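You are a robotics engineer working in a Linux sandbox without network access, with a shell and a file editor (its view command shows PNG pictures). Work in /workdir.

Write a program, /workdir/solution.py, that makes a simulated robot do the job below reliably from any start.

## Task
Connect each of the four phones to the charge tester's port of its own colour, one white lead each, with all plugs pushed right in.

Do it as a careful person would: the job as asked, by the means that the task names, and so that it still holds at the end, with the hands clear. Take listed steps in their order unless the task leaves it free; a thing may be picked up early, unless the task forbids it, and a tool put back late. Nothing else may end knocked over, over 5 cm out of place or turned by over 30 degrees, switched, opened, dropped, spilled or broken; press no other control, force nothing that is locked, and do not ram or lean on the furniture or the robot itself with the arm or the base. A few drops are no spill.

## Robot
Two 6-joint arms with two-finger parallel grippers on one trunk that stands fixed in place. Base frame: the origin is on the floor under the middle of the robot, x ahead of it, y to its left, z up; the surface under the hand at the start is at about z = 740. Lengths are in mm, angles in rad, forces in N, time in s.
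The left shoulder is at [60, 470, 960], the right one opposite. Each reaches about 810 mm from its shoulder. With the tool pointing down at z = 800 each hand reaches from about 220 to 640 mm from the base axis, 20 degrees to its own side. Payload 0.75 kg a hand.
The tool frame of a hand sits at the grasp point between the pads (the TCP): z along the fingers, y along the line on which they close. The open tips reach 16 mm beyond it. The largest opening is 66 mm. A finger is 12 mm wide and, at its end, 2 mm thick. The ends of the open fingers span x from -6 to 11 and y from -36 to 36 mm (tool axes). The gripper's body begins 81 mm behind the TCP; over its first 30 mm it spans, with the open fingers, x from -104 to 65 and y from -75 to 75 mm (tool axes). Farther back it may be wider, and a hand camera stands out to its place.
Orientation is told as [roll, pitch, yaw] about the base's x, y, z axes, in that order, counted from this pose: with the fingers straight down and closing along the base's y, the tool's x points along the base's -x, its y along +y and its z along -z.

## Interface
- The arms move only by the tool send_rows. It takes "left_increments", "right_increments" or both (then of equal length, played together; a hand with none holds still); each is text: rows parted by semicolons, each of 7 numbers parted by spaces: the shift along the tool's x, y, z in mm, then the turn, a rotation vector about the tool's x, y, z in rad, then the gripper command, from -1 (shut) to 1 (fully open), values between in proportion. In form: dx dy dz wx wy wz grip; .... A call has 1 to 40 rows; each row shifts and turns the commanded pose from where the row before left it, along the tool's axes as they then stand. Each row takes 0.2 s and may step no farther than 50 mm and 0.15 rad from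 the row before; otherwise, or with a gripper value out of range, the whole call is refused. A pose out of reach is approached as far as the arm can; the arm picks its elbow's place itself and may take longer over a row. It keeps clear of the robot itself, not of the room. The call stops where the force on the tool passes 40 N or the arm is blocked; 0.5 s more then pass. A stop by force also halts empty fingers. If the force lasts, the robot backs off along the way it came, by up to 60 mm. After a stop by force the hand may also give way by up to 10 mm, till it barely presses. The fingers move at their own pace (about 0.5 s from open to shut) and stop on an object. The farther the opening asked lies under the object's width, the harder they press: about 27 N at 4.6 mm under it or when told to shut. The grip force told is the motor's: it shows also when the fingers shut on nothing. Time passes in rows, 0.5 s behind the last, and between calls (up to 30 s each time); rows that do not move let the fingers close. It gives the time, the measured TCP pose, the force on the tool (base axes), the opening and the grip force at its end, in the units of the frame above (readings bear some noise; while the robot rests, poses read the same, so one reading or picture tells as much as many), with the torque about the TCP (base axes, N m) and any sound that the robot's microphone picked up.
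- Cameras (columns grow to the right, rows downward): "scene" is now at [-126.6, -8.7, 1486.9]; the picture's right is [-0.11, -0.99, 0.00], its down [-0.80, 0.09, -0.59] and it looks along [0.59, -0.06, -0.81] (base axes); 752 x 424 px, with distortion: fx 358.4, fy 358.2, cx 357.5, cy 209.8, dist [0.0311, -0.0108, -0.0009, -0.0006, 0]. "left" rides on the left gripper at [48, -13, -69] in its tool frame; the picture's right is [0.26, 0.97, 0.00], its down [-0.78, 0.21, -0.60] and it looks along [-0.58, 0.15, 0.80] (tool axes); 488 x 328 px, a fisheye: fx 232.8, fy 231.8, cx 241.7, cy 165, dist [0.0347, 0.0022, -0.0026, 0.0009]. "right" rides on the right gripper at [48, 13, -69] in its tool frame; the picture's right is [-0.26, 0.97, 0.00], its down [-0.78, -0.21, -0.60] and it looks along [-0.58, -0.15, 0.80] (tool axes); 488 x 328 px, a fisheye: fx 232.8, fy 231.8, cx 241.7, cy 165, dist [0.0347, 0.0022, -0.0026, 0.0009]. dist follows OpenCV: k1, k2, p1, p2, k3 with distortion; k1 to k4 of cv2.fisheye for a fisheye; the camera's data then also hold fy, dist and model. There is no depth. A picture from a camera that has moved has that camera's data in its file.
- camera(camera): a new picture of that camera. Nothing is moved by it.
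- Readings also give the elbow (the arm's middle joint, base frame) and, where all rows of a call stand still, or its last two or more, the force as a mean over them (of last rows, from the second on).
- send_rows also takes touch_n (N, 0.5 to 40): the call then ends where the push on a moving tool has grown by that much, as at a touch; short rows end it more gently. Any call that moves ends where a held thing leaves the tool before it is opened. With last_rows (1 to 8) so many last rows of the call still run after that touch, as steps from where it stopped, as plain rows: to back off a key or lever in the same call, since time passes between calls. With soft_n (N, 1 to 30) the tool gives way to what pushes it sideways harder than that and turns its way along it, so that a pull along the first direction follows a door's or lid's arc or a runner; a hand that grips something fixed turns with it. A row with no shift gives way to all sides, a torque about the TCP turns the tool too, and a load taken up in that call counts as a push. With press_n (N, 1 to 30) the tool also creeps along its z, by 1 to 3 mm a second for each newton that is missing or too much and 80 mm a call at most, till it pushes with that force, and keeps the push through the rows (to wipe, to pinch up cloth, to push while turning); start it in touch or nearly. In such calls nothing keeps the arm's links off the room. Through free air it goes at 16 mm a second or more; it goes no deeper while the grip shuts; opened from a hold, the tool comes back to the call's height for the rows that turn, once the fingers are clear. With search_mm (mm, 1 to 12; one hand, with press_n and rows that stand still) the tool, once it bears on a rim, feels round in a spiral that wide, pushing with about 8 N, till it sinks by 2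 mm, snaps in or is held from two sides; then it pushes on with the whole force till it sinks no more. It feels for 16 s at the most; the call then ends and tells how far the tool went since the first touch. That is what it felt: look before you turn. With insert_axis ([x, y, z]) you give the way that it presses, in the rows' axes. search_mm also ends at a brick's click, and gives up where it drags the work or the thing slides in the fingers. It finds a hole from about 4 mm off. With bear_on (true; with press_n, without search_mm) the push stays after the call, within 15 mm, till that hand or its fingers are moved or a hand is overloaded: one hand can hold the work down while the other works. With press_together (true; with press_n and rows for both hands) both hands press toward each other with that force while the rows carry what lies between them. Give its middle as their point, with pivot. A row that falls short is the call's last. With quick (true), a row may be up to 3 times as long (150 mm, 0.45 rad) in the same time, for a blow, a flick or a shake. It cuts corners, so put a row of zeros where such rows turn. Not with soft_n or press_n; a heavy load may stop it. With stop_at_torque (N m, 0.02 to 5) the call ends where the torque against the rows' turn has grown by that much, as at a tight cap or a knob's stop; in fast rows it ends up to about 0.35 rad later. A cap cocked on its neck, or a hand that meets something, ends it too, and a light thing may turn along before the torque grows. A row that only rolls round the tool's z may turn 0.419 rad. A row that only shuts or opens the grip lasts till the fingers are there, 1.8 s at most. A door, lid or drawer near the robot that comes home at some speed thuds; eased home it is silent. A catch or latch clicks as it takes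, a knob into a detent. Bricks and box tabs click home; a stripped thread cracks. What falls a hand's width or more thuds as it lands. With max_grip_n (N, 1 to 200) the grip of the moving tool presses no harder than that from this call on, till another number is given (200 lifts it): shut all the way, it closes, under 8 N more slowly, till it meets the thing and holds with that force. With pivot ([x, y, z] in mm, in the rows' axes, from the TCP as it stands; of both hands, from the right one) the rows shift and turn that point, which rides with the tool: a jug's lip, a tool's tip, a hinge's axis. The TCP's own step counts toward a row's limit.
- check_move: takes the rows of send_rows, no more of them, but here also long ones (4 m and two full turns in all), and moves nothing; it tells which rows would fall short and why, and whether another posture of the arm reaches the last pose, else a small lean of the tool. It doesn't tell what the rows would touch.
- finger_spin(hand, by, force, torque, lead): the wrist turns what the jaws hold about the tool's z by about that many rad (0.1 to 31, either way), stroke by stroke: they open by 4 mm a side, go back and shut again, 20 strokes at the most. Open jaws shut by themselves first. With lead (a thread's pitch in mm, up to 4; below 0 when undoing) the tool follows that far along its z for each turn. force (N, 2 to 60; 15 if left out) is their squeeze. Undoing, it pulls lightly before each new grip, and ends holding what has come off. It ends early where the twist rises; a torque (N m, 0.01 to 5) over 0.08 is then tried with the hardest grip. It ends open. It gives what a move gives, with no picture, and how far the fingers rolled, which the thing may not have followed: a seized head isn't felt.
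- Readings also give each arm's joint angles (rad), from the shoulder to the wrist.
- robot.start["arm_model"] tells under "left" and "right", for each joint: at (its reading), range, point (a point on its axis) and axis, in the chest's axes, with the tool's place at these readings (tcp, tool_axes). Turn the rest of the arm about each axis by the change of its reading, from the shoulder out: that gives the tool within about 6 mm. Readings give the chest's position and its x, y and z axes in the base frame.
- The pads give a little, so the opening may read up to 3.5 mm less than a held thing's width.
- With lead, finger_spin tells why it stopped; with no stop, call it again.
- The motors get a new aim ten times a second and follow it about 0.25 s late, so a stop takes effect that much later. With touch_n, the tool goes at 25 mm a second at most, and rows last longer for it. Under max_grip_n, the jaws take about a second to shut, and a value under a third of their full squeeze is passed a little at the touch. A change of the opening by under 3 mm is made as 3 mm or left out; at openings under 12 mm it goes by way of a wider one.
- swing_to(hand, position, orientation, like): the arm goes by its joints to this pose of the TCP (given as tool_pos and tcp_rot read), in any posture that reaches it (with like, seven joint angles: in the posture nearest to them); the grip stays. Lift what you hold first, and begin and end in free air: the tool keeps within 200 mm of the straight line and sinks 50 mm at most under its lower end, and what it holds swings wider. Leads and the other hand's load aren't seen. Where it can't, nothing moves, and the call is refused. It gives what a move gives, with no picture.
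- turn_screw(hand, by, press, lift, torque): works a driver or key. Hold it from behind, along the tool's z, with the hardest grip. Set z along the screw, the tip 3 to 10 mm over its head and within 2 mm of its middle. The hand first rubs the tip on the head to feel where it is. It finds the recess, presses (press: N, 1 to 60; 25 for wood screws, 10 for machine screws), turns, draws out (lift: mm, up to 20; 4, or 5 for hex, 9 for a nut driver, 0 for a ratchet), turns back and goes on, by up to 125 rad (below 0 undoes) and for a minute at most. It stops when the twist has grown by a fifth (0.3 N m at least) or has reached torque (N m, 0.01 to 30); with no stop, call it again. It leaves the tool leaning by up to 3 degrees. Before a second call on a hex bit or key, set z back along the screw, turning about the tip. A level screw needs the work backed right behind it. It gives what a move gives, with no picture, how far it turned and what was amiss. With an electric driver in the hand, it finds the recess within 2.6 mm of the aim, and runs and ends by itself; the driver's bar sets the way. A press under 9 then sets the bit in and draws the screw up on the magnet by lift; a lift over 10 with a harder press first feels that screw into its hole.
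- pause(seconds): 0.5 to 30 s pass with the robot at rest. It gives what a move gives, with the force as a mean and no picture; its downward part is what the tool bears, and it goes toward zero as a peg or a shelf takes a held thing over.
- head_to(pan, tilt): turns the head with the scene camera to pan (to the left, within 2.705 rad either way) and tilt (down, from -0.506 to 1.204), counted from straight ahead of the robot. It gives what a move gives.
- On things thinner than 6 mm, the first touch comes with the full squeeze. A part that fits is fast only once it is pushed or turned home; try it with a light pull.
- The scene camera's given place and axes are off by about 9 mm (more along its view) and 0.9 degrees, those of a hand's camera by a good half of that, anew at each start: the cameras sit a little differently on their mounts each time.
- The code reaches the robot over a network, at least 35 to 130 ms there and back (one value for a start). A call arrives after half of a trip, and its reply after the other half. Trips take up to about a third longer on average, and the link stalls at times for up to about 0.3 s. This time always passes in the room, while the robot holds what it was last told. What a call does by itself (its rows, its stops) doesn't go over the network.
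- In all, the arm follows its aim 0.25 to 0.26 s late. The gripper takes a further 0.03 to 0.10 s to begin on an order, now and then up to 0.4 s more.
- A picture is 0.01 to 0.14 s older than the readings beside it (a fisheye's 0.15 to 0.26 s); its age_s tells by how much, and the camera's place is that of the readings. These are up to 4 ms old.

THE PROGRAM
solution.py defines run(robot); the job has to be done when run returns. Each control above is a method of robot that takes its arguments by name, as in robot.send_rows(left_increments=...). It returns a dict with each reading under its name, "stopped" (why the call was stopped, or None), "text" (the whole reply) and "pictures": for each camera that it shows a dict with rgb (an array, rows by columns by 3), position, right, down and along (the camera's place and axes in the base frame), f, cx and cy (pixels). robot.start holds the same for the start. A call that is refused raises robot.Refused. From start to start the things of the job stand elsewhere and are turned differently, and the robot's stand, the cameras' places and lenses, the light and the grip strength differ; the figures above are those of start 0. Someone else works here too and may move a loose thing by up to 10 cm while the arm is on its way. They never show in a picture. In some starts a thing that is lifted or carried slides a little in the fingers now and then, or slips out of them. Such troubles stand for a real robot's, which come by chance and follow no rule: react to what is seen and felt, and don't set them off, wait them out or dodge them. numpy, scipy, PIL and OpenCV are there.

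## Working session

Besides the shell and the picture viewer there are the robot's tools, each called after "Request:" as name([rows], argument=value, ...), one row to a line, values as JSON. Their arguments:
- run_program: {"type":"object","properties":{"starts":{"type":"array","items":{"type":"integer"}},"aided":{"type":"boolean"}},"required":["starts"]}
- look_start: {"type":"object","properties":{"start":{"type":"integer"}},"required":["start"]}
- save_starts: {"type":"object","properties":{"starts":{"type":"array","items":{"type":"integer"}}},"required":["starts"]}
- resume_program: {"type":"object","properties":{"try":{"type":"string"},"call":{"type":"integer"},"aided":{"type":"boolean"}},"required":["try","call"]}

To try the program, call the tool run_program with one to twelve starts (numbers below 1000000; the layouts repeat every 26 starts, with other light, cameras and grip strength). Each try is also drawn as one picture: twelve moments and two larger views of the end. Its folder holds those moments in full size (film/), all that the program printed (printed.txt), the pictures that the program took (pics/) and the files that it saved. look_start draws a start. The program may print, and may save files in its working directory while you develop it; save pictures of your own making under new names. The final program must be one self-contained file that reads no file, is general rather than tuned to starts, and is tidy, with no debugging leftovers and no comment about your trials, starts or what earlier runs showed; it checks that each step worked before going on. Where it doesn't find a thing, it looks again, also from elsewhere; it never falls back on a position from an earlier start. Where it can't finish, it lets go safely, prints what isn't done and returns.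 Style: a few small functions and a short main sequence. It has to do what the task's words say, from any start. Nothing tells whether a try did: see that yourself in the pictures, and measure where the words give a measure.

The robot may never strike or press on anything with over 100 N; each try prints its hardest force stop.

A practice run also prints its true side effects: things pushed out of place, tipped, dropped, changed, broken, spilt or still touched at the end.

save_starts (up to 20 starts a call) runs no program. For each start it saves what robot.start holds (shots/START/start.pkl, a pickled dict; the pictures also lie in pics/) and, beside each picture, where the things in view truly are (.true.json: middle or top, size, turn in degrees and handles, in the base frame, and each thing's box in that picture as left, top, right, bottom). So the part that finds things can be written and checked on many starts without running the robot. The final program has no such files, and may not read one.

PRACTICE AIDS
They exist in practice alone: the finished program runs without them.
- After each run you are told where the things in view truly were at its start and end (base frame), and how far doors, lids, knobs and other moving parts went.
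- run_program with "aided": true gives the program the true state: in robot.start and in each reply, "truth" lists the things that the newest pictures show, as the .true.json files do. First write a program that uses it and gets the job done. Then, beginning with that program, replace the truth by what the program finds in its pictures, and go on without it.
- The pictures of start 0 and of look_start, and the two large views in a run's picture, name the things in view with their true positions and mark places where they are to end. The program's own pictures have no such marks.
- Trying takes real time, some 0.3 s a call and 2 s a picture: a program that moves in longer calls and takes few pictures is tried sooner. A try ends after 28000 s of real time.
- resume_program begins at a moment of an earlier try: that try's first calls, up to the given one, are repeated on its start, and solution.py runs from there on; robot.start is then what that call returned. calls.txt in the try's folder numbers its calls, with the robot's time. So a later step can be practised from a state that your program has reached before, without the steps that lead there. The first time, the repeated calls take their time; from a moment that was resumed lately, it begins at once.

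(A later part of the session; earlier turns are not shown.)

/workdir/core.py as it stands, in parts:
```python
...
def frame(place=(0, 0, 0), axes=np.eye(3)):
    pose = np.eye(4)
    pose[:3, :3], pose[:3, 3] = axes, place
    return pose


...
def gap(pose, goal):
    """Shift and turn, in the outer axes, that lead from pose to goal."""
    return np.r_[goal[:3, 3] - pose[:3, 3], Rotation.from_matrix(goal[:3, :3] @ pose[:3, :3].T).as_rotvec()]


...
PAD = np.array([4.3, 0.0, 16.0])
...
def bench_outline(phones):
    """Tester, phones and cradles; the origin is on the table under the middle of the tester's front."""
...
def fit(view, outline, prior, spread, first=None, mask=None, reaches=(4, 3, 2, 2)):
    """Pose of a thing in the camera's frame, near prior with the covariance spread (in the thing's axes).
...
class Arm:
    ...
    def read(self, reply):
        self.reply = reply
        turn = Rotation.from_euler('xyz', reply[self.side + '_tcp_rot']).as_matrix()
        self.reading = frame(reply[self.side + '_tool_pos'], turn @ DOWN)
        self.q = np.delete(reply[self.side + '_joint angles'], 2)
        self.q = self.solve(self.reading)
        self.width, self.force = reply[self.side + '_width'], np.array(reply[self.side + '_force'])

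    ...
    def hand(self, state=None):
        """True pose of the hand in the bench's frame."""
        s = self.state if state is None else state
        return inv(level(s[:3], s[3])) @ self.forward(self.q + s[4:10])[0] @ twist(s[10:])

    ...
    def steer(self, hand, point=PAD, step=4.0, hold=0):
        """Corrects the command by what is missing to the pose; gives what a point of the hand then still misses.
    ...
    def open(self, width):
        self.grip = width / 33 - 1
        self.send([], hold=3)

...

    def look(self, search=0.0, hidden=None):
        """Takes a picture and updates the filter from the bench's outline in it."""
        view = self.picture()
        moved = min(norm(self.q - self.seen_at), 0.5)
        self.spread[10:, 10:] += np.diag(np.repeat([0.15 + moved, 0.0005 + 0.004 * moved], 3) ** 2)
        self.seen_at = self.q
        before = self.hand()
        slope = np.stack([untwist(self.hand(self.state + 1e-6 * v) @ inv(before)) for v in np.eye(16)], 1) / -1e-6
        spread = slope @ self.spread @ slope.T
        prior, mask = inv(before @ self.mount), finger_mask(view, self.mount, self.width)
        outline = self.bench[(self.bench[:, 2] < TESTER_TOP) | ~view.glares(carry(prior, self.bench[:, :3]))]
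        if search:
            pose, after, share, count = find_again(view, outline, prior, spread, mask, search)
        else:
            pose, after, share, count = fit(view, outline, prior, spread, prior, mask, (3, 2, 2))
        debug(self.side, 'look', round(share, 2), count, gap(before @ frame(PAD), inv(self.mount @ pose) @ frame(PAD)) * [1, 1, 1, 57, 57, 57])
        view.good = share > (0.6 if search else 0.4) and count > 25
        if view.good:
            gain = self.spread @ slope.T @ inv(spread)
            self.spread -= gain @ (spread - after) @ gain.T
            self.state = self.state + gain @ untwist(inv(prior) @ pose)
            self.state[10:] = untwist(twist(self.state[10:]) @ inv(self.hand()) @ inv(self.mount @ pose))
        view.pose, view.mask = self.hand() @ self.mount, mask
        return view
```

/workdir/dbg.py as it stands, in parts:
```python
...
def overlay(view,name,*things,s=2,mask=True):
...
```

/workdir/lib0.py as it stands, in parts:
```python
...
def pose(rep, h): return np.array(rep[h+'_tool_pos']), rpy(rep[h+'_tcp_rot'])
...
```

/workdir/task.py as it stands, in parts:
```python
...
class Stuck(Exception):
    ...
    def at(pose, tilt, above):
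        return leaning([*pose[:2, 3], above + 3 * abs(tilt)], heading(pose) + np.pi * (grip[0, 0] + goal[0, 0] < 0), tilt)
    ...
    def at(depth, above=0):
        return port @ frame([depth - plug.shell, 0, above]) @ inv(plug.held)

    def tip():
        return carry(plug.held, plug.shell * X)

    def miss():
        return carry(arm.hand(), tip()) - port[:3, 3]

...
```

```bash
cd /workdir && grep -n "steer(" task.py core.py percep.py plan.py dbg.py; grep -n "view = arm.look()" task.py; grep -n "share, _ = fit(view, bench_outline\|share, count = fit(view, bench_outline" *.py | head; python -m pyflakes solution.py 2>&1 | head; cat build.py; grep -n "debug" task.py core.py percep.py plan.py
```

```text
task.py:118:        arm.steer(at(grip, tilt, above), step=5, hold=1)
task.py:139:        arm.steer(grip_pose(plug.pose, tilt, above), step=5, hold=1)
task.py:204:        arm.steer(at(-13), tip())
task.py:205:        arm.steer(at(-7.5), tip(), hold=1)
task.py:210:            arm.steer(frame(0.3 * miss() * [0, 1, 1]) @ at(depth), tip(), step=2)
task.py:214:                arm.steer(at(0.3), tip(), step=2)
task.py:253:                arm.steer(port @ frame(plug.pose[0, 3] * X) @ inv(plug.held), step=2)
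core.py:428:    def steer(self, hand, point=PAD, step=4.0, hold=0):
core.py:447:                self.steer(hand)
62:        view = arm.look()
115:    view = arm.look()
154:    view = arm.look()
core.py:313:    seen, _, share, _ = fit(view, bench_outline({}), seen, spread)
core.py:319:    seen, _, share, count = fit(view, bench_outline(phones), seen, spread, reaches=(2, 2))
fallback1.py:307:    seen, _, share, _ = fit(view, bench_outline({}), seen, spread)
fallback1.py:313:    seen, _, share, count = fit(view, bench_outline(phones), seen, spread, reaches=(2, 2))
final.py:313:    seen, _, share, _ = fit(view, bench_outline({}), seen, spread)
final.py:319:    seen, _, share, count = fit(view, bench_outline(phones), seen, spread, reaches=(2, 2))
solution.py:313:    seen, _, share, _ = fit(view, bench_outline({}), seen, spread)
solution.py:319:    seen, _, share, count = fit(view, bench_outline(phones), seen, spread, reaches=(2, 2))
python3.13: No module named pyflakes
import re,sys,ast
out=[]
for f in ('core','percep','plan','task'):
    for l in open(f'/workdir/{f}.py').read().rstrip('\n').split('\n'):
        s=l.strip()
        if s.startswith('debug(') or s.endswith('# debug'): continue
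        l=l.replace("return View(self.seen['pictures'][self.side])","return View(self.robot.camera(camera=self.side)['pictures'][self.side])")
        if s.startswith('self.seen = '): continue
        out.append(l)
    out+=['','']
src='\n'.join(out).rstrip('\n')+'\n'
ast.parse(src)
open('/workdir/final.py','w').write(src)
if len(sys.argv)>1 and sys.argv[1]=='final':
    open('/workdir/solution.py','w').write(src)
else:
    open('/workdir/solution.py','w').write("for _f in ('core','percep','plan','task','dbg'): exec(open(f'/workdir/{_f}.py').read())\n")
print(len(src.split('\n')),'lines')
task.py:74:        SURVEY(arms, views, leads, seated, ports)  # debug
task.py:94:            debug('grip', arms[k].side, round(tilt, 2), round(value, 2), np.array([arms[k].ease(p) for p in poses_at(tilt)]))
task.py:116:    overlay(view, 'cable')  # debug
task.py:121:    debug('cable width', arm.width, arm.force)
task.py:124:        overlay(arm.look(), 'laid')  # debug
task.py:136:        SHOW(view, 'pick', arm, plug)  # debug
task.py:142:    debug('closed', arm.width, plug.width)
task.py:157:    SHOW(view, 'held', arm, plug)  # debug
task.py:168:        debug('PUSH', force, ways[-1], arm.force, 'snap' in arm.reply['text'], arm.reply['stopped'])
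task.py:207:        TRUTH(arm, plug)  # debug
task.py:209:            before = miss()  # debug
task.py:213:                debug('AGAIN', miss())
task.py:216:        first = miss()  # debug
task.py:218:        debug('ENTER', plug.kind, before, first, miss(), round(ahead + way, 1), arm.force, snapped)
task.py:245:        SHOW(view, 'seat', arm, plug)  # debug
task.py:246:        debug('SEAT', plug.pose[:3, 3] - port[:3, 3], round(share, 2), round(np.degrees(heading(plug.pose)), 1))
task.py:247:        TRUTH(arm, plug)  # debug
task.py:265:            if goal is not goals[0] and norm(goal - goals[0]) > 0: debug('HANDY', pose[:2, 3])  # debug
task.py:267:    debug('NOT HANDY')
task.py:279:    debug('=== order', [c for _, c in order], 'blocking', [(r, p.kind) for r, p in blocking], 'next', colour, plug.kind, moves, 'pic', NPIC[0] + 1)
core.py:320:    debug('bench', round(score.max(), 2), round(share, 2), count, votes[range(4), slots], phones, untwist(view.pose @ seen))
core.py:421:                debug('SHORT', [l for l in self.reply['text'].split('\n') if 'reach' in l or 'stopped' in l])
core.py:440:        debug('steer', miss[:3], np.degrees(miss[3:]), ((self.solve(self.command) - self.q) * 1e3).round(), (need * 1e3).round(), self.force)
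core.py:464:                debug('SWING', self.side, gap(self.reading, self.rest))
core.py:479:        debug('calibrate', round(share, 2))
core.py:499:        debug(self.side, 'look', round(share, 2), count, gap(before @ frame(PAD), inv(self.mount @ pose) @ frame(PAD)) * [1, 1, 1, 57, 57, 57])
percep.py:85:        if norm(seen[:3, 3]) < 190: debug('refit', self.kind, round(share, 2), untwist(inv(prior) @ seen) * [1, 1, 1, 57, 57, 57], untwist(view.pose @ seen) * [1, 1, 1, 57, 57, 57])  # debug
percep.py:101:        PORTLOG.append((colour, kind, middle, middle - min(sides)))  # debug
percep.py:148:        self.trace = costs.min()  # debug
percep.py:172:    MARGIN[:] = [(doubt(c), c) for c in sorted((choice for count in range(5 - len(done)) for choice in combinations(leads, count)), key=doubt)[:60]]  # debug
plan.py:110:    debug('clear_place', plug.middle[:2], '->', middles[costs.argmin(), :2], 'slack', slack, np.maximum(faults, 0)[:, costs.argmin()].round())
```

```bash
cd /workdir && mkdir -p bak031 && cp core.py percep.py plan.py task.py dbg.py final.py bak031/ && sed -n 422,470p core.py && sed -n 308,322p core.py && grep -n "steer\|\.look" dbg.py
```

```text
                return False
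        return True

    def move(self, *hands, **options):
        return self.send([self.forward(self.joints_for(hand))[0] for hand in hands], **options)

    def steer(self, hand, point=PAD, step=4.0, hold=0):
        """Corrects the command by what is missing to the pose; gives what a point of the hand then still misses.

        The shoulder sticks far more than the other joints, so it only ever moves on and down, never back.
        """
        need = self.joints_for(hand) - self.q
        aim = self.solve(self.command)
        if need[1] < 0:
            jacobian = self.forward(self.q)[1] * np.repeat([1, 20], 3)[:, None]
            need = np.insert(np.linalg.lstsq(np.delete(jacobian, 1, 1), jacobian @ need, rcond=None)[0], 1, 0)
        self.send([self.forward(aim + need)[0]], step=step, hold=hold)
        miss = gap(self.hand() @ frame(point), hand @ frame(point))
        debug('steer', miss[:3], np.degrees(miss[3:]), ((self.solve(self.command) - self.q) * 1e3).round(), (need * 1e3).round(), self.force)
        return miss[:3]

    def settle(self, hand, within, tries):
        """Steers until the fingertips are that near to the pose along each axis, unless they bear on something."""
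        for _ in range(tries):
            if (abs(carry(self.hand(), PAD) - carry(hand, PAD)) > within).any() and self.force[2] < 14:
                self.steer(hand)

    def open(self, width):
        self.grip = width / 33 - 1
        self.send([], hold=3)

    @property
    def parked(self):
        return norm(self.command - self.rest) < 1

    def park(self):
        if not self.parked:
            raised = frame(Z * max(self.rest[2, 3] - self.command[2, 3], 0)) @ self.command
            self.send([raised], step=45)
            self.grip = 1.0
            self.send([self.rest], step=45, turn=0.14)
            if norm(self.reading - self.rest) > 35:
                debug('SWING', self.side, gap(self.reading, self.rest))
                like = self.robot.start[self.side + '_joint angles']
                self.read(self.robot.swing_to(hand=self.side, position=list(self.rest[:3, 3]), orientation=[0, 0, 0], like=like))
                self.command = self.rest

    def picture(self):
        self.seen = self.robot.camera(camera=self.side)
        spots = np.array([[15, y - 10, 62, 1], [15, y + 10, 62, 1], [0, y - 12, 32, 1], [0, y + 12, 32, 1]])
        uv = view.project(carry(inv(view.pose), (poses @ spots.T)[:, :3].transpose(0, 2, 1)))
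        score = score + likeness(sample(view.rgb, uv), colour).mean(1)
    seen = inv(view.pose) @ poses[score.argmax()]
    spread = np.diag([10, 10, 4, 0.01, 0.01, 0.1]) ** 2
    seen, _, share, _ = fit(view, bench_outline({}), seen, spread)
    rims = np.array([[(x, y + side, 36) for x in range(15, 125, 5) for side in (-32, 32)] for y in CRADLE_SLOTS])
    rgb = sample(view.rgb, view.project(carry(seen, rims)))
    votes = np.array([np.percentile(likeness(rgb, colour), 70, axis=1) for colour in TESTER_PORTS])
    slots = linear_sum_assignment(-votes)[1]
    phones = {colour: CRADLE_SLOTS[slot] for colour, slot in zip(TESTER_PORTS, slots)}
    seen, _, share, count = fit(view, bench_outline(phones), seen, spread, reaches=(2, 2))
    debug('bench', round(score.max(), 2), round(share, 2), count, votes[range(4), slots], phones, untwist(view.pose @ seen))
    return (view.pose @ seen, phones) if share > 0.45 and votes[range(4), slots].min() > 0 else None
```

```bash
cd /workdir && python - <<'E'
import re
def sub(f,a,b,n=1):
    s=open(f).read(); assert s.count(a)>=1,(f,a); s=s.replace(a,b); open(f,'w').write(s)
sub('core.py','''    def steer(self, hand, point=PAD, step=4.0, hold=0):
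        """Corrects the command by what is missing to the pose; gives what a point of the hand then still misses.
''','''    def steer(self, hand, step=4.0, hold=0):
        """Corrects the command by what is missing to the pose.
''')
sub('core.py','''        miss = gap(self.hand() @ frame(point), hand @ frame(point))
''','''        miss = gap(self.hand() @ frame(PAD), hand @ frame(PAD))  # debug
''')
sub('core.py','''        return miss[:3]
''','')
sub('core.py',"seen, _, share, _ = fit(view, bench_outline({}), seen, spread)","seen = fit(view, bench_outline({}), seen, spread)[0]")
sub('core.py',"seen, _, share, count = fit(view, bench_outline(phones), seen, spread, reaches=(2, 2))","seen, _, share, _ = fit(view, bench_outline(phones), seen, spread, reaches=(2, 2))")
sub('core.py',"round(share, 2), count, votes[range(4), slots]","round(share, 2), votes[range(4), slots]")
sub('core.py','''                self.read(self.robot.swing_to(hand=self.side, position=list(self.rest[:3, 3]), orientation=[0, 0, 0], like=like))
                self.command = self.rest
''','''                with suppress(self.robot.Refused):
                    self.read(self.robot.swing_to(hand=self.side, position=list(self.rest[:3, 3]), orientation=[0, 0, 0], like=like))
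                    self.command = self.rest
''')
sub('core.py','import re\n','import re\nfrom contextlib import suppress\n')
sub('task.py',"arm.steer(at(-13), tip())","arm.steer(at(-13))")
sub('task.py',"arm.steer(at(-7.5), tip(), hold=1)","arm.steer(at(-7.5), hold=1)")
sub('task.py',"@ at(depth), tip(), step=2)","@ at(depth), step=2)")
sub('task.py',"arm.steer(at(0.3), tip(), step=2)","arm.steer(at(0.3), step=2)")
sub('task.py','''    view = arm.look()
    overlay(view, 'cable')  # debug
''','''    arm.look()
''')
E
sed -n 1,12p core.py; python build.py final
python - <<'E'
# crude unused-name check
import ast,collections
src=open('/workdir/solution.py').read(); t=ast.parse(src)
for fn in ast.walk(t):
    if isinstance(fn,ast.FunctionDef):
        st={n.id for n in ast.walk(fn) if isinstance(n,ast.Name) and isinstance(n.ctx,ast.Store)}|{a.arg for a in fn.args.args}
        ld={n.id for n in ast.walk(fn) if isinstance(n,ast.Name) and isinstance(n.ctx,ast.Load)}
        u=st-ld-{'_','self'}
        if u: print(fn.name,u)
names=collections.Counter(n.id for n in ast.walk(t) if isinstance(n,ast.Name) and isinstance(n.ctx,ast.Load))
attrs=collections.Counter(n.attr for n in ast.walk(t) if isinstance(n,ast.Attribute) and isinstance(n.ctx,ast.Load))
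for n in ast.walk(t):
    if isinstance(n,(ast.FunctionDef,ast.ClassDef)) and not names[n.name] and not attrs[n.name]: print('unused def',n.name)
    if isinstance(n,ast.Attribute) and isinstance(n.ctx,ast.Store) and not attrs[n.attr]: print('unused attr',n.attr)
for n in t.body:
    if isinstance(n,ast.Assign):
        for m in ast.walk(n.targets[0]):
            if isinstance(m,ast.Name) and not names[m.id]: print('unused const',m.id)
    if isinstance(n,(ast.Import,ast.ImportFrom)):
        for a in n.names:
            if not names[a.asname or a.name]: print('unused import',a.name)
print(max(len(l) for l in src.split('\n')))
E
grep -n "open(\|debug\|print(" solution.py
```

```text
import re
from contextlib import suppress
from itertools import combinations, permutations

import cv2
import numpy as np
from numpy.linalg import inv, norm
from scipy.optimize import linear_sum_assignment
from scipy.spatial.transform import Rotation

X, Y, Z = np.eye(3)
DOWN = np.diag([-1.0, 1.0, -1.0])
1084 lines
look {'hidden'}
unused def run
unused def __init__
unused def __init__
unused def __init__
unused def __init__
133
445:    def open(self, width):
884:    arm.open(width + 12)
902:    arm.open(0)
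920:    arm.open(0)
1079:        print('Stopped early:', reason)
1083:    print('Not connected: ' + ', '.join(missing) if missing else 'All four phones are connected.')
```

```bash
cd /workdir && grep -n "hidden" *.py | grep -v "^fallback\|^final\|^solution\|^t[0-9]" ; sed -i 's/def look(self, search=0.0, hidden=None):/def look(self, search=0.0):/' core.py && python build.py final && cp solution.py fallback2.py && awk 'length>125' solution.py | wc -l
```

```text
core.py:485:    def look(self, search=0.0, hidden=None):
1084 lines
6
```

Request:
run_program(starts=[3002,3003,3004,3005,3006,3007,3008,3009,3010,3011,3012,3013])

```text
start 3002: the program ran to its end; ended at 703 s after 558 calls; force stops 0; side effects: none; picture: runs/031_start3002/film.png
truly, at the start (base frame, mm): charging lead middle [367.0, 235.0, 742.0]; small plug middle [475.0, 260.0, 744.0], turned -104.0 degrees; large plug middle [453.0, 162.0, 744.0], turned -104.0 degrees; charging lead middle [348.0, -42.0, 742.0]; small plug middle [456.0, -14.0, 744.0], turned -102.0 degrees; large plug middle [436.0, -112.0, 744.0], turned -102.0 degrees; charging lead middle [318.0, -118.0, 743.0]; small plug middle [424.0, -150.0, 744.0], turned -80.0 degrees; large plug middle [408.0, -51.0, 744.0], turned -80.0 degrees; charging lead middle [263.0, -283.0, 741.0]; small plug middle [374.0, -284.0, 744.0], turned -64.0 degrees; large plug middle [331.0, -194.0, 744.0], turned -64.0 degrees; green phone middle [596.0, 128.0, 769.0], turned -90.0 degrees; red phone middle [596.0, 220.0, 769.0], turned -90.0 degrees; yellow phone middle [596.0, -178.0, 769.0], turned -90.0 degrees; blue phone middle [596.0, -270.0, 769.0], turned -90.0 degrees
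truly, at the end (base frame, mm): charging lead middle [423.0, 132.0, 755.0]; small plug middle [515.0, 220.0, 769.0], turned -90.0 degrees; large plug middle [516.0, 44.0, 772.0], turned -90.0 degrees; charging lead middle [423.0, 35.0, 754.0]; small plug middle [515.0, 128.0, 769.0], turned -90.0 degrees; large plug middle [516.0, -48.0, 772.0], turned -90.0 degrees; charging lead middle [423.0, -90.0, 755.0]; small plug middle [515.0, -178.0, 769.0], turned -90.0 degrees; large plug middle [516.0, -2.0, 772.0], turned -90.0 degrees; charging lead middle [423.0, -183.0, 755.0]; small plug middle [515.0, -271.0, 769.0], turned -90.0 degrees; large plug middle [516.0, -94.0, 772.0], turned -90.0 degrees; coin motor middle [376.0, -417.0, 753.0], turned -90.0 degrees; grilled earpiece middle [376.0, -459.0, 753.0], turned -90.0 degrees; phone main board middle [458.0, -435.0, 753.0], turned -90.0 degrees; headphone module middle [376.0, -501.0, 753.0], turned -90.0 degrees
All four phones are connected.

start 3003: the program ran to its end; ended at 573 s after 476 calls; force stops 0; side effects: none; picture: runs/031_start3003/film.png
truly, at the start (base frame, mm): charging lead middle [290.0, 135.0, 743.0]; small plug middle [387.0, 189.0, 744.0], turned -88.0 degrees; large plug middle [392.0, 89.0, 744.0], turned -88.0 degrees; charging lead middle [345.0, 91.0, 742.0]; small plug middle [444.0, 141.0, 744.0], turned -90.0 degrees; large plug middle [445.0, 41.0, 744.0], turned -90.0 degrees; charging lead middle [313.0, -37.0, 742.0]; small plug middle [406.0, -97.0, 744.0], turned -96.0 degrees; large plug middle [418.0, 3.0, 744.0], turned -96.0 degrees; charging lead middle [325.0, -259.0, 742.0]; small plug middle [436.0, -264.0, 744.0], turned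 -66.0 degrees; large plug middle [396.0, -172.0, 744.0], turned -66.0 degrees; red phone middle [596.0, 270.0, 769.0], turned -90.0 degrees; green phone middle [596.0, 178.0, 769.0], turned -90.0 degrees; yellow phone middle [596.0, -128.0, 769.0], turned -90.0 degrees
truly, at the end (base frame, mm): charging lead middle [423.0, 91.0, 757.0]; small plug middle [515.0, 178.0, 769.0], turned -90.0 degrees; large plug middle [516.0, 2.0, 772.0], turned -90.0 degrees; charging lead middle [423.0, 178.0, 755.0]; small plug middle [515.0, 269.0, 769.0], turned -90.0 degrees; large plug middle [516.0, 94.0, 772.0], turned -90.0 degrees; charging lead middle [423.0, -40.0, 754.0]; small plug middle [515.0, -128.0, 769.0], turned -90.0 degrees; large plug middle [516.0, 48.0, 772.0], turned -90.0 degrees; charging lead middle [423.0, -133.0, 755.0]; small plug middle [515.0, -221.0, 769.0], turned -90.0 degrees; large plug middle [516.0, -44.0, 772.0], turned -90.0 degrees; coin motor middle [376.0, -367.0, 753.0], turned -90.0 degrees; grilled earpiece middle [376.0, -409.0, 753.0], turned -90.0 degrees; headphone module middle [376.0, -451.0, 753.0], turned -90.0 degrees; phone main board middle [458.0, -385.0, 753.0], turned -90.0 degrees
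All four phones are connected.

start 3004: the program ran to its end; ended at 674 s after 562 calls; force stops 0; side effects: none; picture: runs/031_start3004/film.png
truly, at the start (base frame, mm): charging lead middle [357.0, 117.0, 742.0]; small plug middle [461.0, 156.0, 744.0], turned -96.0 degrees; large plug middle [452.0, 56.0, 744.0], turned -96.0 degrees; charging lead middle [369.0, -90.0, 743.0]; small plug middle [449.0, -13.0, 744.0], turned -75.0 degrees; large plug middle [479.0, -108.0, 744.0], turned -72.0 degrees; charging lead middle [366.0, -84.0, 744.0]; small plug middle [450.0, -154.0, 744.0], turned -101.0 degrees; large plug middle [475.0, -56.0, 744.0], turned -102.0 degrees; charging lead middle [341.0, -254.0, 742.0]; small plug middle [415.0, -336.0, 744.0], turned -112.0 degrees; large plug middle [453.0, -244.0, 744.0], turned -112.0 degrees; yellow phone middle [596.0, -178.0, 769.0], turned -90.0 degrees; blue phone middle [596.0, -270.0, 769.0], turned -90.0 degrees; coin motor middle [376.0, -417.0, 753.0], turned -90.0 degrees; phone main board middle [458.0, -435.0, 753.0], turned -90.0 degrees
truly, at the end (base frame, mm): charging lead middle [423.0, 131.0, 755.0]; small plug middle [515.0, 220.0, 769.0], turned -90.0 degrees; large plug middle [516.0, 44.0, 772.0], turned -90.0 degrees; charging lead middle [423.0, 38.0, 755.0]; small plug middle [515.0, 128.0, 769.0], turned -90.0 degrees; large plug middle [516.0, -48.0, 772.0], turned -90.0 degrees; charging lead middle [424.0, -86.0, 755.0]; small plug middle [515.0, -178.0, 769.0], turned -90.0 degrees; large plug middle [516.0, -2.0, 772.0], turned -90.0 degrees; charging lead middle [423.0, -183.0, 755.0]; small plug middle [515.0, -271.0, 769.0], turned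 -90.0 degrees; large plug middle [516.0, -94.0, 772.0], turned -90.0 degrees; coin motor middle [376.0, -417.0, 753.0], turned -90.0 degrees; grilled earpiece middle [376.0, -459.0, 753.0], turned -90.0 degrees; phone main board middle [458.0, -435.0, 753.0], turned -90.0 degrees; headphone module middle [376.0, -501.0, 753.0], turned -90.0 degrees
All four phones are connected.

start 3005: the program ran to its end; ended at 600 s after 507 calls; force stops 0; side effects: none; picture: runs/031_start3005/film.png
truly, at the start (base frame, mm): charging lead middle [261.0, 117.0, 741.0]; small plug middle [367.0, 146.0, 744.0], turned -101.0 degrees; large plug middle [350.0, 48.0, 745.0], turned -102.0 degrees; charging lead middle [339.0, 87.0, 742.0]; small plug middle [446.0, 114.0, 744.0], turned -103.0 degrees; large plug middle [426.0, 16.0, 744.0], turned -103.0 degrees; charging lead middle [317.0, -65.0, 742.0]; small plug middle [411.0, -123.0, 744.0], turned -95.0 degrees; large plug middle [421.0, -24.0, 744.0], turned -95.0 degrees; charging lead middle [368.0, -272.0, 742.0]; small plug middle [476.0, -293.0, 744.0], turned -74.0 degrees; large plug middle [450.0, -197.0, 744.0], turned -74.0 degrees; blue phone middle [596.0, -270.0, 769.0], turned -90.0 degrees; yellow phone middle [596.0, -178.0, 769.0], turned -90.0 degrees; coin motor middle [376.0, -417.0, 753.0], turned -90.0 degrees; phone main board middle [458.0, -435.0, 753.0], turned -90.0 degrees
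truly, at the end (base frame, mm): charging lead middle [423.0, 132.0, 756.0]; small plug middle [515.0, 220.0, 769.0], turned -90.0 degrees; large plug middle [516.0, 44.0, 772.0], turned -90.0 degrees; charging lead middle [423.0, 38.0, 755.0]; small plug middle [515.0, 128.0, 769.0], turned -90.0 degrees; large plug middle [516.0, -48.0, 772.0], turned -90.0 degrees; charging lead middle [423.0, -89.0, 754.0]; small plug middle [515.0, -178.0, 769.0], turned -90.0 degrees; large plug middle [516.0, -2.0, 772.0], turned -90.0 degrees; charging lead middle [423.0, -183.0, 755.0]; small plug middle [515.0, -271.0, 769.0], turned -90.0 degrees; large plug middle [516.0, -94.0, 772.0], turned -90.0 degrees; coin motor middle [376.0, -417.0, 753.0], turned -90.0 degrees; grilled earpiece middle [376.0, -459.0, 753.0], turned -90.0 degrees; phone main board middle [458.0, -435.0, 753.0], turned -90.0 degrees; headphone module middle [376.0, -501.0, 753.0], turned -90.0 degrees
All four phones are connected.

start 3006: the program ran to its end; ended at 517 s after 430 calls; force stops 0; side effects: none; picture: runs/031_start3006/film.png
truly, at the start (base frame, mm): charging lead middle [342.0, 212.0, 742.0]; small plug middle [406.0, 303.0, 744.0], turned -62.0 degrees; large plug middle [454.0, 215.0, 744.0], turned -62.0 degrees; charging lead middle [301.0, 48.0, 742.0]; small plug middle [374.0, 132.0, 744.0], turned -68.0 degrees; large plug middle [413.0, 39.0, 744.0], turned -68.0 degrees; charging lead middle [336.0, -82.0, 742.0]; small plug middle [438.0, -126.0, 744.0], turned -87.0 degrees; large plug middle [434.0, -26.0, 744.0], turned -87.0 degrees; charging lead middle [289.0, -247.0, 742.0]; small plug middle [397.0, -271.0, 744.0], turned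 -76.0 degrees; large plug middle [374.0, -174.0, 744.0], turned -76.0 degrees; red phone middle [596.0, 270.0, 769.0], turned -90.0 degrees; green phone middle [596.0, 178.0, 769.0], turned -90.0 degrees; yellow phone middle [596.0, -128.0, 769.0], turned -90.0 degrees; blue phone middle [596.0, -220.0, 769.0], turned -90.0 degrees
truly, at the end (base frame, mm): charging lead middle [423.0, 182.0, 756.0]; small plug middle [515.0, 270.0, 769.0], turned -90.0 degrees; large plug middle [516.0, 94.0, 772.0], turned -90.0 degrees; charging lead middle [423.0, 91.0, 754.0]; small plug middle [515.0, 178.0, 769.0], turned -90.0 degrees; large plug middle [516.0, 2.0, 772.0], turned -90.0 degrees; charging lead middle [423.0, -41.0, 755.0]; small plug middle [515.0, -128.0, 769.0], turned -90.0 degrees; large plug middle [516.0, 48.0, 772.0], turned -90.0 degrees; charging lead middle [423.0, -133.0, 755.0]; small plug middle [515.0, -220.0, 769.0], turned -90.0 degrees; large plug middle [516.0, -44.0, 772.0], turned -90.0 degrees; coin motor middle [376.0, -367.0, 753.0], turned -90.0 degrees; grilled earpiece middle [376.0, -409.0, 753.0], turned -90.0 degrees; phone main board middle [458.0, -385.0, 753.0], turned -90.0 degrees; headphone module middle [376.0, -451.0, 753.0], turned -90.0 degrees
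All four phones are connected.

start 3007: the program ran to its end; ended at 553 s after 455 calls; force stops 0; side effects: none; picture: runs/031_start3007/film.png
truly, at the start (base frame, mm): charging lead middle [380.0, 226.0, 742.0]; small plug middle [487.0, 257.0, 744.0], turned -100.0 degrees; large plug middle [470.0, 159.0, 744.0], turned -100.0 degrees; charging lead middle [323.0, -49.0, 743.0]; small plug middle [416.0, 11.0, 744.0], turned -84.0 degrees; large plug middle [427.0, -88.0, 744.0], turned -84.0 degrees; charging lead middle [381.0, -83.0, 742.0]; small plug middle [479.0, -135.0, 744.0], turned -92.0 degrees; large plug middle [482.0, -35.0, 744.0], turned -91.0 degrees; charging lead middle [309.0, -234.0, 742.0]; small plug middle [409.0, -283.0, 744.0], turned -89.0 degrees; large plug middle [409.0, -183.0, 744.0], turned -89.0 degrees; green phone middle [596.0, 128.0, 769.0], turned -90.0 degrees; red phone middle [596.0, 220.0, 769.0], turned -90.0 degrees; coin motor middle [376.0, -417.0, 753.0], turned -90.0 degrees; yellow phone middle [596.0, -178.0, 769.0], turned -90.0 degrees
truly, at the end (base frame, mm): charging lead middle [423.0, 133.0, 755.0]; small plug middle [515.0, 220.0, 769.0], turned -90.0 degrees; large plug middle [516.0, 44.0, 772.0], turned -90.0 degrees; charging lead middle [423.0, 40.0, 755.0]; small plug middle [515.0, 128.0, 769.0], turned -90.0 degrees; large plug middle [516.0, -48.0, 772.0], turned -91.0 degrees; charging lead middle [423.0, -89.0, 755.0]; small plug middle [515.0, -178.0, 769.0], turned -90.0 degrees; large plug middle [516.0, -2.0, 772.0], turned -90.0 degrees; charging lead middle [423.0, -183.0, 755.0]; small plug middle [515.0, -270.0, 769.0], turned -90.0 degrees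; large plug middle [516.0, -94.0, 772.0], turned -90.0 degrees; coin motor middle [376.0, -417.0, 753.0], turned -90.0 degrees; grilled earpiece middle [376.0, -459.0, 753.0], turned -90.0 degrees; phone main board middle [458.0, -435.0, 753.0], turned -90.0 degrees; headphone module middle [376.0, -501.0, 753.0], turned -90.0 degrees
All four phones are connected.

start 3008: the program ran to its end; ended at 561 s after 482 calls; force stops 0; side effects: none; picture: runs/031_start3008/film.png
truly, at the start (base frame, mm): charging lead middle [365.0, 342.0, 742.0]; small plug middle [475.0, 357.0, 744.0], turned -109.0 degrees; large plug middle [444.0, 262.0, 744.0], turned -109.0 degrees; charging lead middle [374.0, 198.0, 742.0]; small plug middle [484.0, 186.0, 744.0], turned -123.0 degrees; large plug middle [431.0, 102.0, 744.0], turned -123.0 degrees; charging lead middle [371.0, -36.0, 742.0]; small plug middle [471.0, -85.0, 744.0], turned -89.0 degrees; large plug middle [471.0, 15.0, 744.0], turned -89.0 degrees; charging lead middle [353.0, -175.0, 742.0]; small plug middle [426.0, -257.0, 744.0], turned -112.0 degrees; large plug middle [464.0, -165.0, 744.0], turned -112.0 degrees; red phone middle [596.0, 320.0, 769.0], turned -90.0 degrees; green phone middle [596.0, 228.0, 769.0], turned -90.0 degrees; yellow phone middle [596.0, -78.0, 769.0], turned -90.0 degrees; blue phone middle [596.0, -170.0, 769.0], turned -90.0 degrees
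truly, at the end (base frame, mm): charging lead middle [423.0, 232.0, 756.0]; small plug middle [515.0, 320.0, 769.0], turned -90.0 degrees; large plug middle [516.0, 144.0, 772.0], turned -90.0 degrees; charging lead middle [423.0, 141.0, 755.0]; small plug middle [515.0, 229.0, 769.0], turned -90.0 degrees; large plug middle [516.0, 52.0, 772.0], turned -90.0 degrees; charging lead middle [423.0, 10.0, 755.0]; small plug middle [515.0, -78.0, 769.0], turned -90.0 degrees; large plug middle [516.0, 98.0, 772.0], turned -90.0 degrees; charging lead middle [423.0, -83.0, 755.0]; small plug middle [515.0, -170.0, 769.0], turned -90.0 degrees; large plug middle [516.0, 6.0, 772.0], turned -90.0 degrees; coin motor middle [376.0, -317.0, 753.0], turned -90.0 degrees; grilled earpiece middle [376.0, -359.0, 753.0], turned -90.0 degrees; headphone module middle [376.0, -401.0, 753.0], turned -90.0 degrees; square camera middle [376.0, -443.0, 754.0], turned -90.0 degrees
All four phones are connected.

start 3009: the program ran to its end; ended at 664 s after 518 calls; force stops 0; side effects: none; picture: runs/031_start3009/film.png
truly, at the start (base frame, mm): charging lead middle [346.0, 245.0, 742.0]; small plug middle [439.0, 305.0, 744.0], turned -84.0 degrees; large plug middle [450.0, 206.0, 744.0], turned -84.0 degrees; charging lead middle [295.0, 25.0, 742.0]; small plug middle [405.0, 35.0, 744.0], turned -111.0 degrees; large plug middle [370.0, -58.0, 744.0], turned -111.0 degrees; charging lead middle [373.0, -98.0, 743.0]; small plug middle [477.0, -131.0, 744.0], turned -80.0 degrees; large plug middle [460.0, -32.0, 744.0], turned -80.0 degrees; charging lead middle [347.0, -283.0, 742.0]; small plug middle [457.0, -299.0, 744.0], turned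 -72.0 degrees; large plug middle [427.0, -204.0, 744.0], turned -72.0 degrees; green phone middle [596.0, 178.0, 769.0], turned -90.0 degrees; yellow phone middle [596.0, -128.0, 769.0], turned -90.0 degrees; red phone middle [596.0, 270.0, 769.0], turned -90.0 degrees; blue phone middle [596.0, -220.0, 769.0], turned -90.0 degrees
truly, at the end (base frame, mm): charging lead middle [423.0, 182.0, 755.0]; small plug middle [515.0, 270.0, 769.0], turned -90.0 degrees; large plug middle [516.0, 94.0, 772.0], turned -90.0 degrees; charging lead middle [423.0, 86.0, 755.0]; small plug middle [515.0, 178.0, 769.0], turned -90.0 degrees; large plug middle [516.0, 2.0, 772.0], turned -90.0 degrees; charging lead middle [425.0, -40.0, 755.0]; small plug middle [515.0, -128.0, 769.0], turned -90.0 degrees; large plug middle [516.0, 48.0, 772.0], turned -90.0 degrees; charging lead middle [423.0, -132.0, 755.0]; small plug middle [515.0, -220.0, 769.0], turned -90.0 degrees; large plug middle [516.0, -44.0, 772.0], turned -90.0 degrees; coin motor middle [376.0, -367.0, 753.0], turned -90.0 degrees; grilled earpiece middle [376.0, -409.0, 753.0], turned -90.0 degrees; headphone module middle [376.0, -451.0, 753.0], turned -90.0 degrees; phone main board middle [458.0, -385.0, 753.0], turned -90.0 degrees
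All four phones are connected.

start 3010: the program ran to its end; ended at 647 s after 499 calls; force stops 0; side effects: none; picture: runs/031_start3010/film.png
truly, at the start (base frame, mm): charging lead middle [301.0, 143.0, 742.0]; small plug middle [385.0, 216.0, 744.0], turned -77.0 degrees; large plug middle [410.0, 119.0, 744.0], turned -77.0 degrees; charging lead middle [361.0, 139.0, 743.0]; small plug middle [471.0, 166.0, 744.0], turned -104.0 degrees; large plug middle [445.0, 68.0, 744.0], turned -99.0 degrees; charging lead middle [379.0, -41.0, 743.0]; small plug middle [479.0, -70.0, 744.0], turned -85.0 degrees; large plug middle [472.0, 29.0, 744.0], turned -85.0 degrees; charging lead middle [279.0, -121.0, 742.0]; small plug middle [373.0, -180.0, 744.0], turned -96.0 degrees; large plug middle [384.0, -81.0, 744.0], turned -96.0 degrees; coin motor middle [376.0, -367.0, 753.0], turned -90.0 degrees; yellow phone middle [596.0, -128.0, 769.0], turned -90.0 degrees; grilled earpiece middle [376.0, -409.0, 753.0], turned -90.0 degrees; blue phone middle [596.0, -220.0, 769.0], turned -90.0 degrees
truly, at the end (base frame, mm): charging lead middle [426.0, 167.0, 756.0]; small plug middle [515.0, 270.0, 769.0], turned -90.0 degrees; large plug middle [516.0, 94.0, 772.0], turned -90.0 degrees; charging lead middle [428.0, 110.0, 757.0]; small plug middle [515.0, 178.0, 769.0], turned -90.0 degrees; large plug middle [516.0, 2.0, 772.0], turned -90.0 degrees; charging lead middle [425.0, -48.0, 754.0]; small plug middle [515.0, -128.0, 769.0], turned -90.0 degrees; large plug middle [516.0, 48.0, 772.0], turned -90.0 degrees; charging lead middle [423.0, -131.0, 755.0]; small plug middle [515.0, -220.0, 769.0], turned -90.0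 degrees; large plug middle [516.0, -44.0, 772.0], turned -90.0 degrees; coin motor middle [376.0, -367.0, 753.0], turned -90.0 degrees; grilled earpiece middle [376.0, -409.0, 753.0], turned -90.0 degrees; headphone module middle [376.0, -451.0, 753.0], turned -90.0 degrees; phone main board middle [458.0, -385.0, 753.0], turned -90.0 degrees
All four phones are connected.

start 3011: the program ran to its end; ended at 582 s after 480 calls; force stops 0; side effects: none; picture: runs/031_start3011/film.png
truly, at the start (base frame, mm): charging lead middle [288.0, 229.0, 742.0]; small plug middle [397.0, 208.0, 744.0], turned -128.0 degrees; large plug middle [337.0, 128.0, 744.0], turned -128.0 degrees; charging lead middle [286.0, 12.0, 742.0]; small plug middle [391.0, 47.0, 744.0], turned -98.0 degrees; large plug middle [378.0, -52.0, 744.0], turned -98.0 degrees; charging lead middle [248.0, -48.0, 743.0]; small plug middle [350.0, -92.0, 744.0], turned -87.0 degrees; large plug middle [346.0, 8.0, 744.0], turned -86.0 degrees; charging lead middle [299.0, -200.0, 742.0]; small plug middle [390.0, -264.0, 744.0], turned -98.0 degrees; large plug middle [405.0, -165.0, 744.0], turned -98.0 degrees; yellow phone middle [546.0, -128.0, 769.0], turned -90.0 degrees; green phone middle [546.0, 178.0, 769.0], turned -90.0 degrees; blue phone middle [546.0, -220.0, 769.0], turned -90.0 degrees; red phone middle [546.0, 270.0, 769.0], turned -90.0 degrees
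truly, at the end (base frame, mm): charging lead middle [373.0, 181.0, 755.0]; small plug middle [465.0, 270.0, 769.0], turned -90.0 degrees; large plug middle [466.0, 94.0, 772.0], turned -90.0 degrees; charging lead middle [373.0, 88.0, 755.0]; small plug middle [465.0, 178.0, 769.0], turned -90.0 degrees; large plug middle [466.0, 2.0, 772.0], turned -90.0 degrees; charging lead middle [373.0, -39.0, 755.0]; small plug middle [465.0, -128.0, 769.0], turned -90.0 degrees; large plug middle [466.0, 48.0, 772.0], turned -90.0 degrees; charging lead middle [373.0, -133.0, 755.0]; small plug middle [465.0, -220.0, 769.0], turned -90.0 degrees; large plug middle [466.0, -44.0, 772.0], turned -90.0 degrees; coin motor middle [326.0, -367.0, 753.0], turned -90.0 degrees; grilled earpiece middle [326.0, -409.0, 753.0], turned -90.0 degrees; phone main board middle [408.0, -385.0, 753.0], turned -90.0 degrees; headphone module middle [326.0, -451.0, 753.0], turned -90.0 degrees
All four phones are connected.

start 3012: the program ran to its end; ended at 571 s after 492 calls; force stops 0; side effects: none; picture: runs/031_start3012/film.png
truly, at the start (base frame, mm): charging lead middle [259.0, 56.0, 741.0]; small plug middle [339.0, 133.0, 744.0], turned -73.0 degrees; large plug middle [369.0, 37.0, 745.0], turned -74.0 degrees; charging lead middle [348.0, -30.0, 742.0]; small plug middle [459.0, -22.0, 744.0], turned -113.0 degrees; large plug middle [421.0, -115.0, 744.0], turned -112.0 degrees; charging lead middle [325.0, -113.0, 743.0]; small plug middle [429.0, -165.0, 744.0], turned -88.0 degrees; large plug middle [419.0, -61.0, 744.0], turned -95.0 degrees; charging lead middle [362.0, -359.0, 742.0]; small plug middle [425.0, -451.0, 744.0],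 turned -119.0 degrees; large plug middle [474.0, -364.0, 744.0], turned -119.0 degrees; yellow phone middle [596.0, -278.0, 769.0], turned -90.0 degrees; coin motor middle [376.0, -517.0, 753.0], turned -90.0 degrees; blue phone middle [596.0, -370.0, 769.0], turned -90.0 degrees; phone main board middle [458.0, -535.0, 753.0], turned -90.0 degrees
truly, at the end (base frame, mm): charging lead middle [423.0, 34.0, 756.0]; small plug middle [515.0, 120.0, 769.0], turned -90.0 degrees; large plug middle [516.0, -56.0, 772.0], turned -90.0 degrees; charging lead middle [423.0, -61.0, 754.0]; small plug middle [515.0, 29.0, 769.0], turned -90.0 degrees; large plug middle [516.0, -148.0, 772.0], turned -90.0 degrees; charging lead middle [423.0, -190.0, 755.0]; small plug middle [515.0, -278.0, 769.0], turned -90.0 degrees; large plug middle [516.0, -102.0, 772.0], turned -90.0 degrees; charging lead middle [423.0, -283.0, 755.0]; small plug middle [515.0, -370.0, 769.0], turned -90.0 degrees; large plug middle [516.0, -194.0, 772.0], turned -90.0 degrees; coin motor middle [376.0, -517.0, 753.0], turned -90.0 degrees; grilled earpiece middle [376.0, -559.0, 753.0], turned -90.0 degrees; phone main board middle [458.0, -535.0, 753.0], turned -90.0 degrees; clamp knob middle [568.0, 420.0, 750.0], turned -90.0 degrees
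All four phones are connected.

start 3013: the program ran to its end; ended at 513 s after 438 calls; force stops 0; side effects: none; picture: runs/031_start3013/film.png
truly, at the start (base frame, mm): charging lead middle [286.0, 294.0, 742.0]; small plug middle [391.0, 329.0, 744.0], turned -98.0 degrees; large plug middle [378.0, 230.0, 744.0], turned -98.0 degrees; charging lead middle [305.0, 127.0, 742.0]; small plug middle [403.0, 180.0, 744.0], turned -88.0 degrees; large plug middle [407.0, 80.0, 744.0], turned -88.0 degrees; charging lead middle [280.0, -27.0, 742.0]; small plug middle [334.0, -124.0, 744.0], turned -124.0 degrees; large plug middle [391.0, -42.0, 744.0], turned -124.0 degrees; charging lead middle [296.0, -192.0, 742.0]; small plug middle [352.0, -288.0, 744.0], turned -123.0 degrees; large plug middle [408.0, -205.0, 744.0], turned -123.0 degrees; green phone middle [546.0, 178.0, 769.0], turned -90.0 degrees; red phone middle [546.0, 270.0, 769.0], turned -90.0 degrees; yellow phone middle [546.0, -128.0, 769.0], turned -90.0 degrees; blue phone middle [546.0, -220.0, 769.0], turned -90.0 degrees
truly, at the end (base frame, mm): charging lead middle [373.0, 183.0, 755.0]; small plug middle [465.0, 270.0, 769.0], turned -90.0 degrees; large plug middle [466.0, 94.0, 772.0], turned -90.0 degrees; charging lead middle [373.0, 90.0, 756.0]; small plug middle [465.0, 178.0, 769.0], turned -90.0 degrees; large plug middle [466.0, 2.0, 772.0], turned -90.0 degrees; charging lead middle [373.0, -41.0, 755.0]; small plug middle [465.0, -128.0, 769.0], turned -90.0 degrees; large plug middle [466.0, 48.0, 772.0], turned -90.0 degrees; charging lead middle [373.0, -133.0, 755.0]; small plug middle [465.0, -220.0, 769.0], turned -90.0 degrees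; large plug middle [466.0, -44.0, 772.0], turned -90.0 degrees; coin motor middle [326.0, -367.0, 753.0], turned -90.0 degrees; grilled earpiece middle [326.0, -409.0, 753.0], turned -90.0 degrees; phone main board middle [408.0, -385.0, 753.0], turned -90.0 degrees; headphone module middle [326.0, -451.0, 753.0], turned -90.0 degrees
All four phones are connected.
```

View /workdir/runs/031_start3010/film.png

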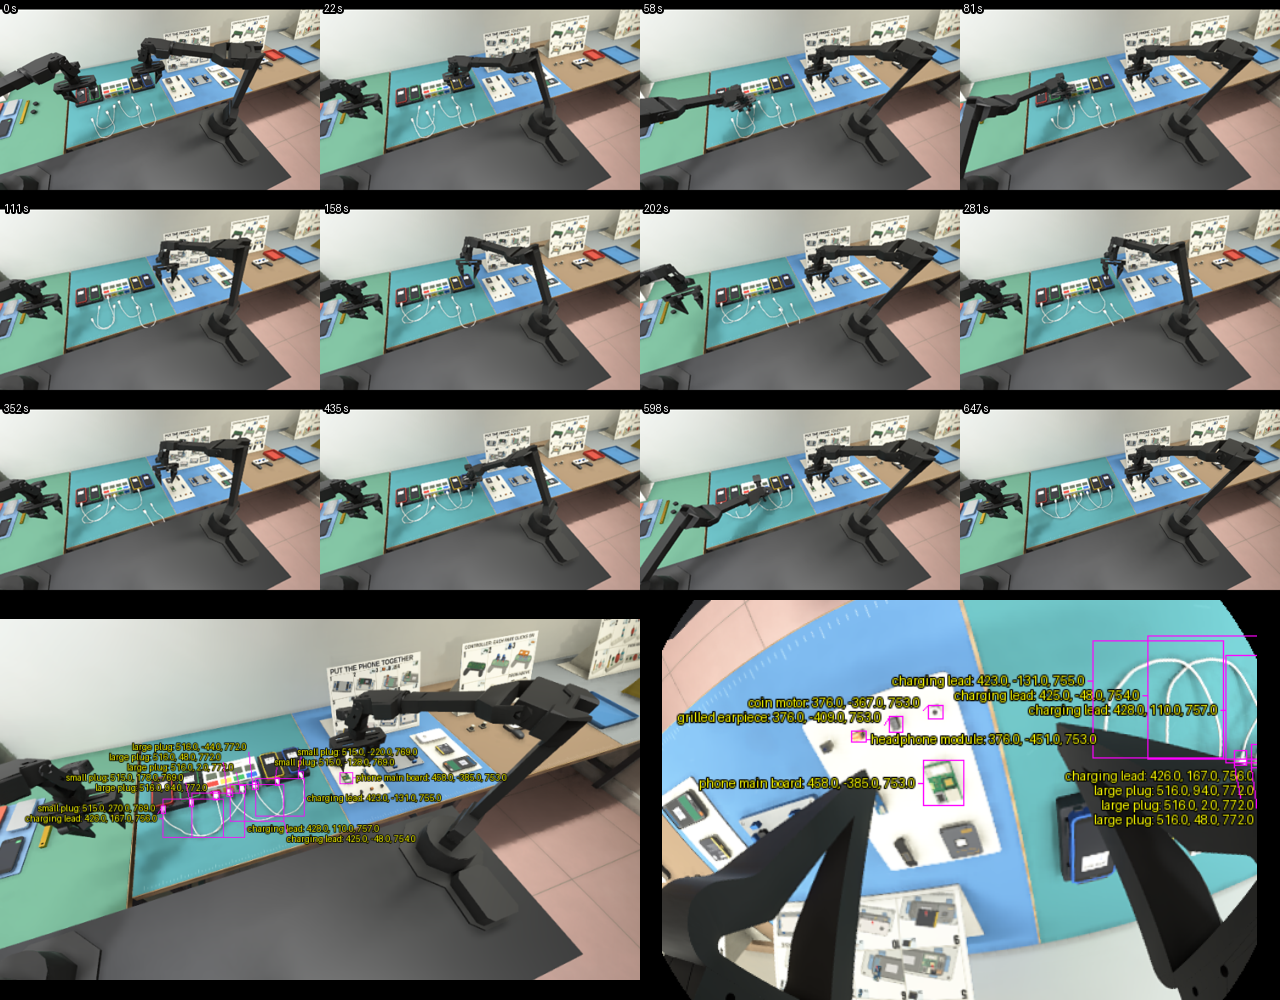

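```bash
cd /workdir && ls runs/031_start3010 runs/031_start3010/film; head -c 1500 runs/031_start3010/calls.txt; df -h /workdir | tail -1
```

```text
runs/031_start3010:
calls.txt
film
film.png
pics
printed.txt
solution.py

runs/031_start3010/film:
00_0s.png
01_22s.png
02_58s.png
03_81s.png
04_111s.png
05_158s.png
06_202s.png
07_281s.png
08_352s.png
09_435s.png
10_598s.png
11_647s.png
1 0.8 s send_rows
2 2.5 s send_rows
3 3.3 s send_rows
4 4.9 s send_rows
5 5.1 s camera
6 5.6 s camera
7 7.9 s send_rows
8 8.0 s camera
9 9.2 s camera
10 11.5 s send_rows
11 11.6 s camera
12 13.5 s send_rows
13 13.7 s camera
14 15.9 s send_rows
15 16.1 s camera
16 17.4 s send_rows
17 18.8 s send_rows
18 19.0 s camera
19 21.2 s send_rows
20 21.4 s camera
21 22.4 s camera
22 24.5 s send_rows
23 24.6 s camera
24 26.5 s send_rows
25 26.7 s camera
26 29.0 s send_rows
27 29.1 s camera
28 30.4 s send_rows
29 32.1 s send_rows
30 34.0 s send_rows
31 34.1 s camera
32 35.9 s send_rows
33 36.0 s camera
34 37.8 s send_rows
35 37.9 s camera
36 38.9 s send_rows
37 40.5 s send_rows
38 42.8 s send_rows
39 42.9 s camera
40 44.7 s send_rows
41 44.8 s camera
42 46.5 s send_rows
43 46.7 s camera
44 53.0 s send_rows
45 54.5 s send_rows
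46 54.6 s check_move
47 56.5 s send_rows
48 58.4 s send_rows
49 58.5 s camera
50 60.4 s send_rows
51 60.5 s camera
52 61.8 s send_rows
53 63.2 s send_rows
54 63.4 s camera
55 64.7 s send_rows
56 67.2 s send_rows
57 67.3 s camera
58 68.8 s send_rows
59 70.1 s send_rows
60 70.2 s camera
61 71.4 s send_rows
62 72.4 s send_rows
63 73.4 s send_rows
64 75.1 s send_rows
65 76.7 s send_rows
66 78.4 s send_rows
67 80.1 s send_rows
68 81.1 s send_rows
69 85.4 s send_rows
70 88.1 s send_rows
71 89.7 s send_rows
72 92.0 s send_rows
73 92.2 s camera
74 93.9 s send_rows
75 94.1 s camera
76 95.8 s send_rows
77 95.9 s camera
78 96.9 s send_rows
79 98.5 s send_rows
80 100.8 s send_ro/dev/vda        252G  9.5G   72G  12% /
```

```bash
cd /workdir && cat > seg.py <<'E'
import sys,glob
for d in sorted(glob.glob(f'runs/{sys.argv[1]}_*')):
    L=[l.split() for l in open(d+'/calls.txt')]
    segs=[];pic=0
    for l in L:
        if l[3]=='check_move': segs.append([pic+1,0,0])
        elif l[3]=='camera':
            pic+=1
            if segs: segs[-1][1]+=1
        elif segs: segs[-1][2]+=1
    other={l[3] for l in L}-{'check_move','camera','send_rows'}
    print(d[5:],' '.join(str(s[1]) for s in segs),other or '', '|', open(d+'/printed.txt').read().strip()[-120:])
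E
python seg.py 031; ls runs/031_start3010/pics | wc -l; ls runs/031_start3010/pics | tail -24
```

```text
031_start3002 7 11 7 11 11 12 11 7 11 11 11 11 1 1 1 1 1 1 1 1  | All four phones are connected.
031_start3003 7 11 11 11 11 11 11 7 11 11 1 1 1 1 1 1 1 1  | All four phones are connected.
031_start3004 11 11 7 11 7 7 11 7 7 11 11 11 11 1 1 1 1 1 1 1 1  | All four phones are connected.
031_start3005 7 11 11 11 11 7 11 11 7 11 11 1 1 1 1 1 1 1 1  | All four phones are connected.
031_start3006 11 11 11 11 11 11 11 11 1 1 1 1 1 1 1 1  | All four phones are connected.
031_start3007 7 11 11 11 11 11 11 11 11 1 1 1 1 1 1 1 1  | All four phones are connected.
031_start3008 7 11 11 11 11 11 11 11 7 11 1 1 1 1 1 1 1 1  | All four phones are connected.
031_start3009 11 11 7 11 11 7 13 11 7 11 11 1 1 1 1 1 1 1 1  | All four phones are connected.
031_start3010 11 11 7 7 11 11 11 11 7 11 11 1 1 1 1 1 1 1 1  | All four phones are connected.
031_start3011 11 11 7 11 11 0 0 0 0 7 11 11 11 11 1 1 1 1 1 1 1 1  | All four phones are connected.
031_start3012 11 11 11 11 11 7 11 13 0 7 11 1 1 1 1 1 1 1 1  | All four phones are connected.
031_start3013 11 11 11 7 11 11 11 11 11 1 1 1 1 1 1 1 1  | All four phones are connected.
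278
510_left.json
510_left.png
514_right.json
514_right.png
516_right.json
516_right.png
518_right.json
518_right.png
521_right.json
521_right.png
524_right.json
524_right.png
527_right.json
527_right.png
531_right.json
531_right.png
536_left.json
536_left.png
539_left.json
539_left.png
542_left.json
542_left.png
545_left.json
545_left.png
```

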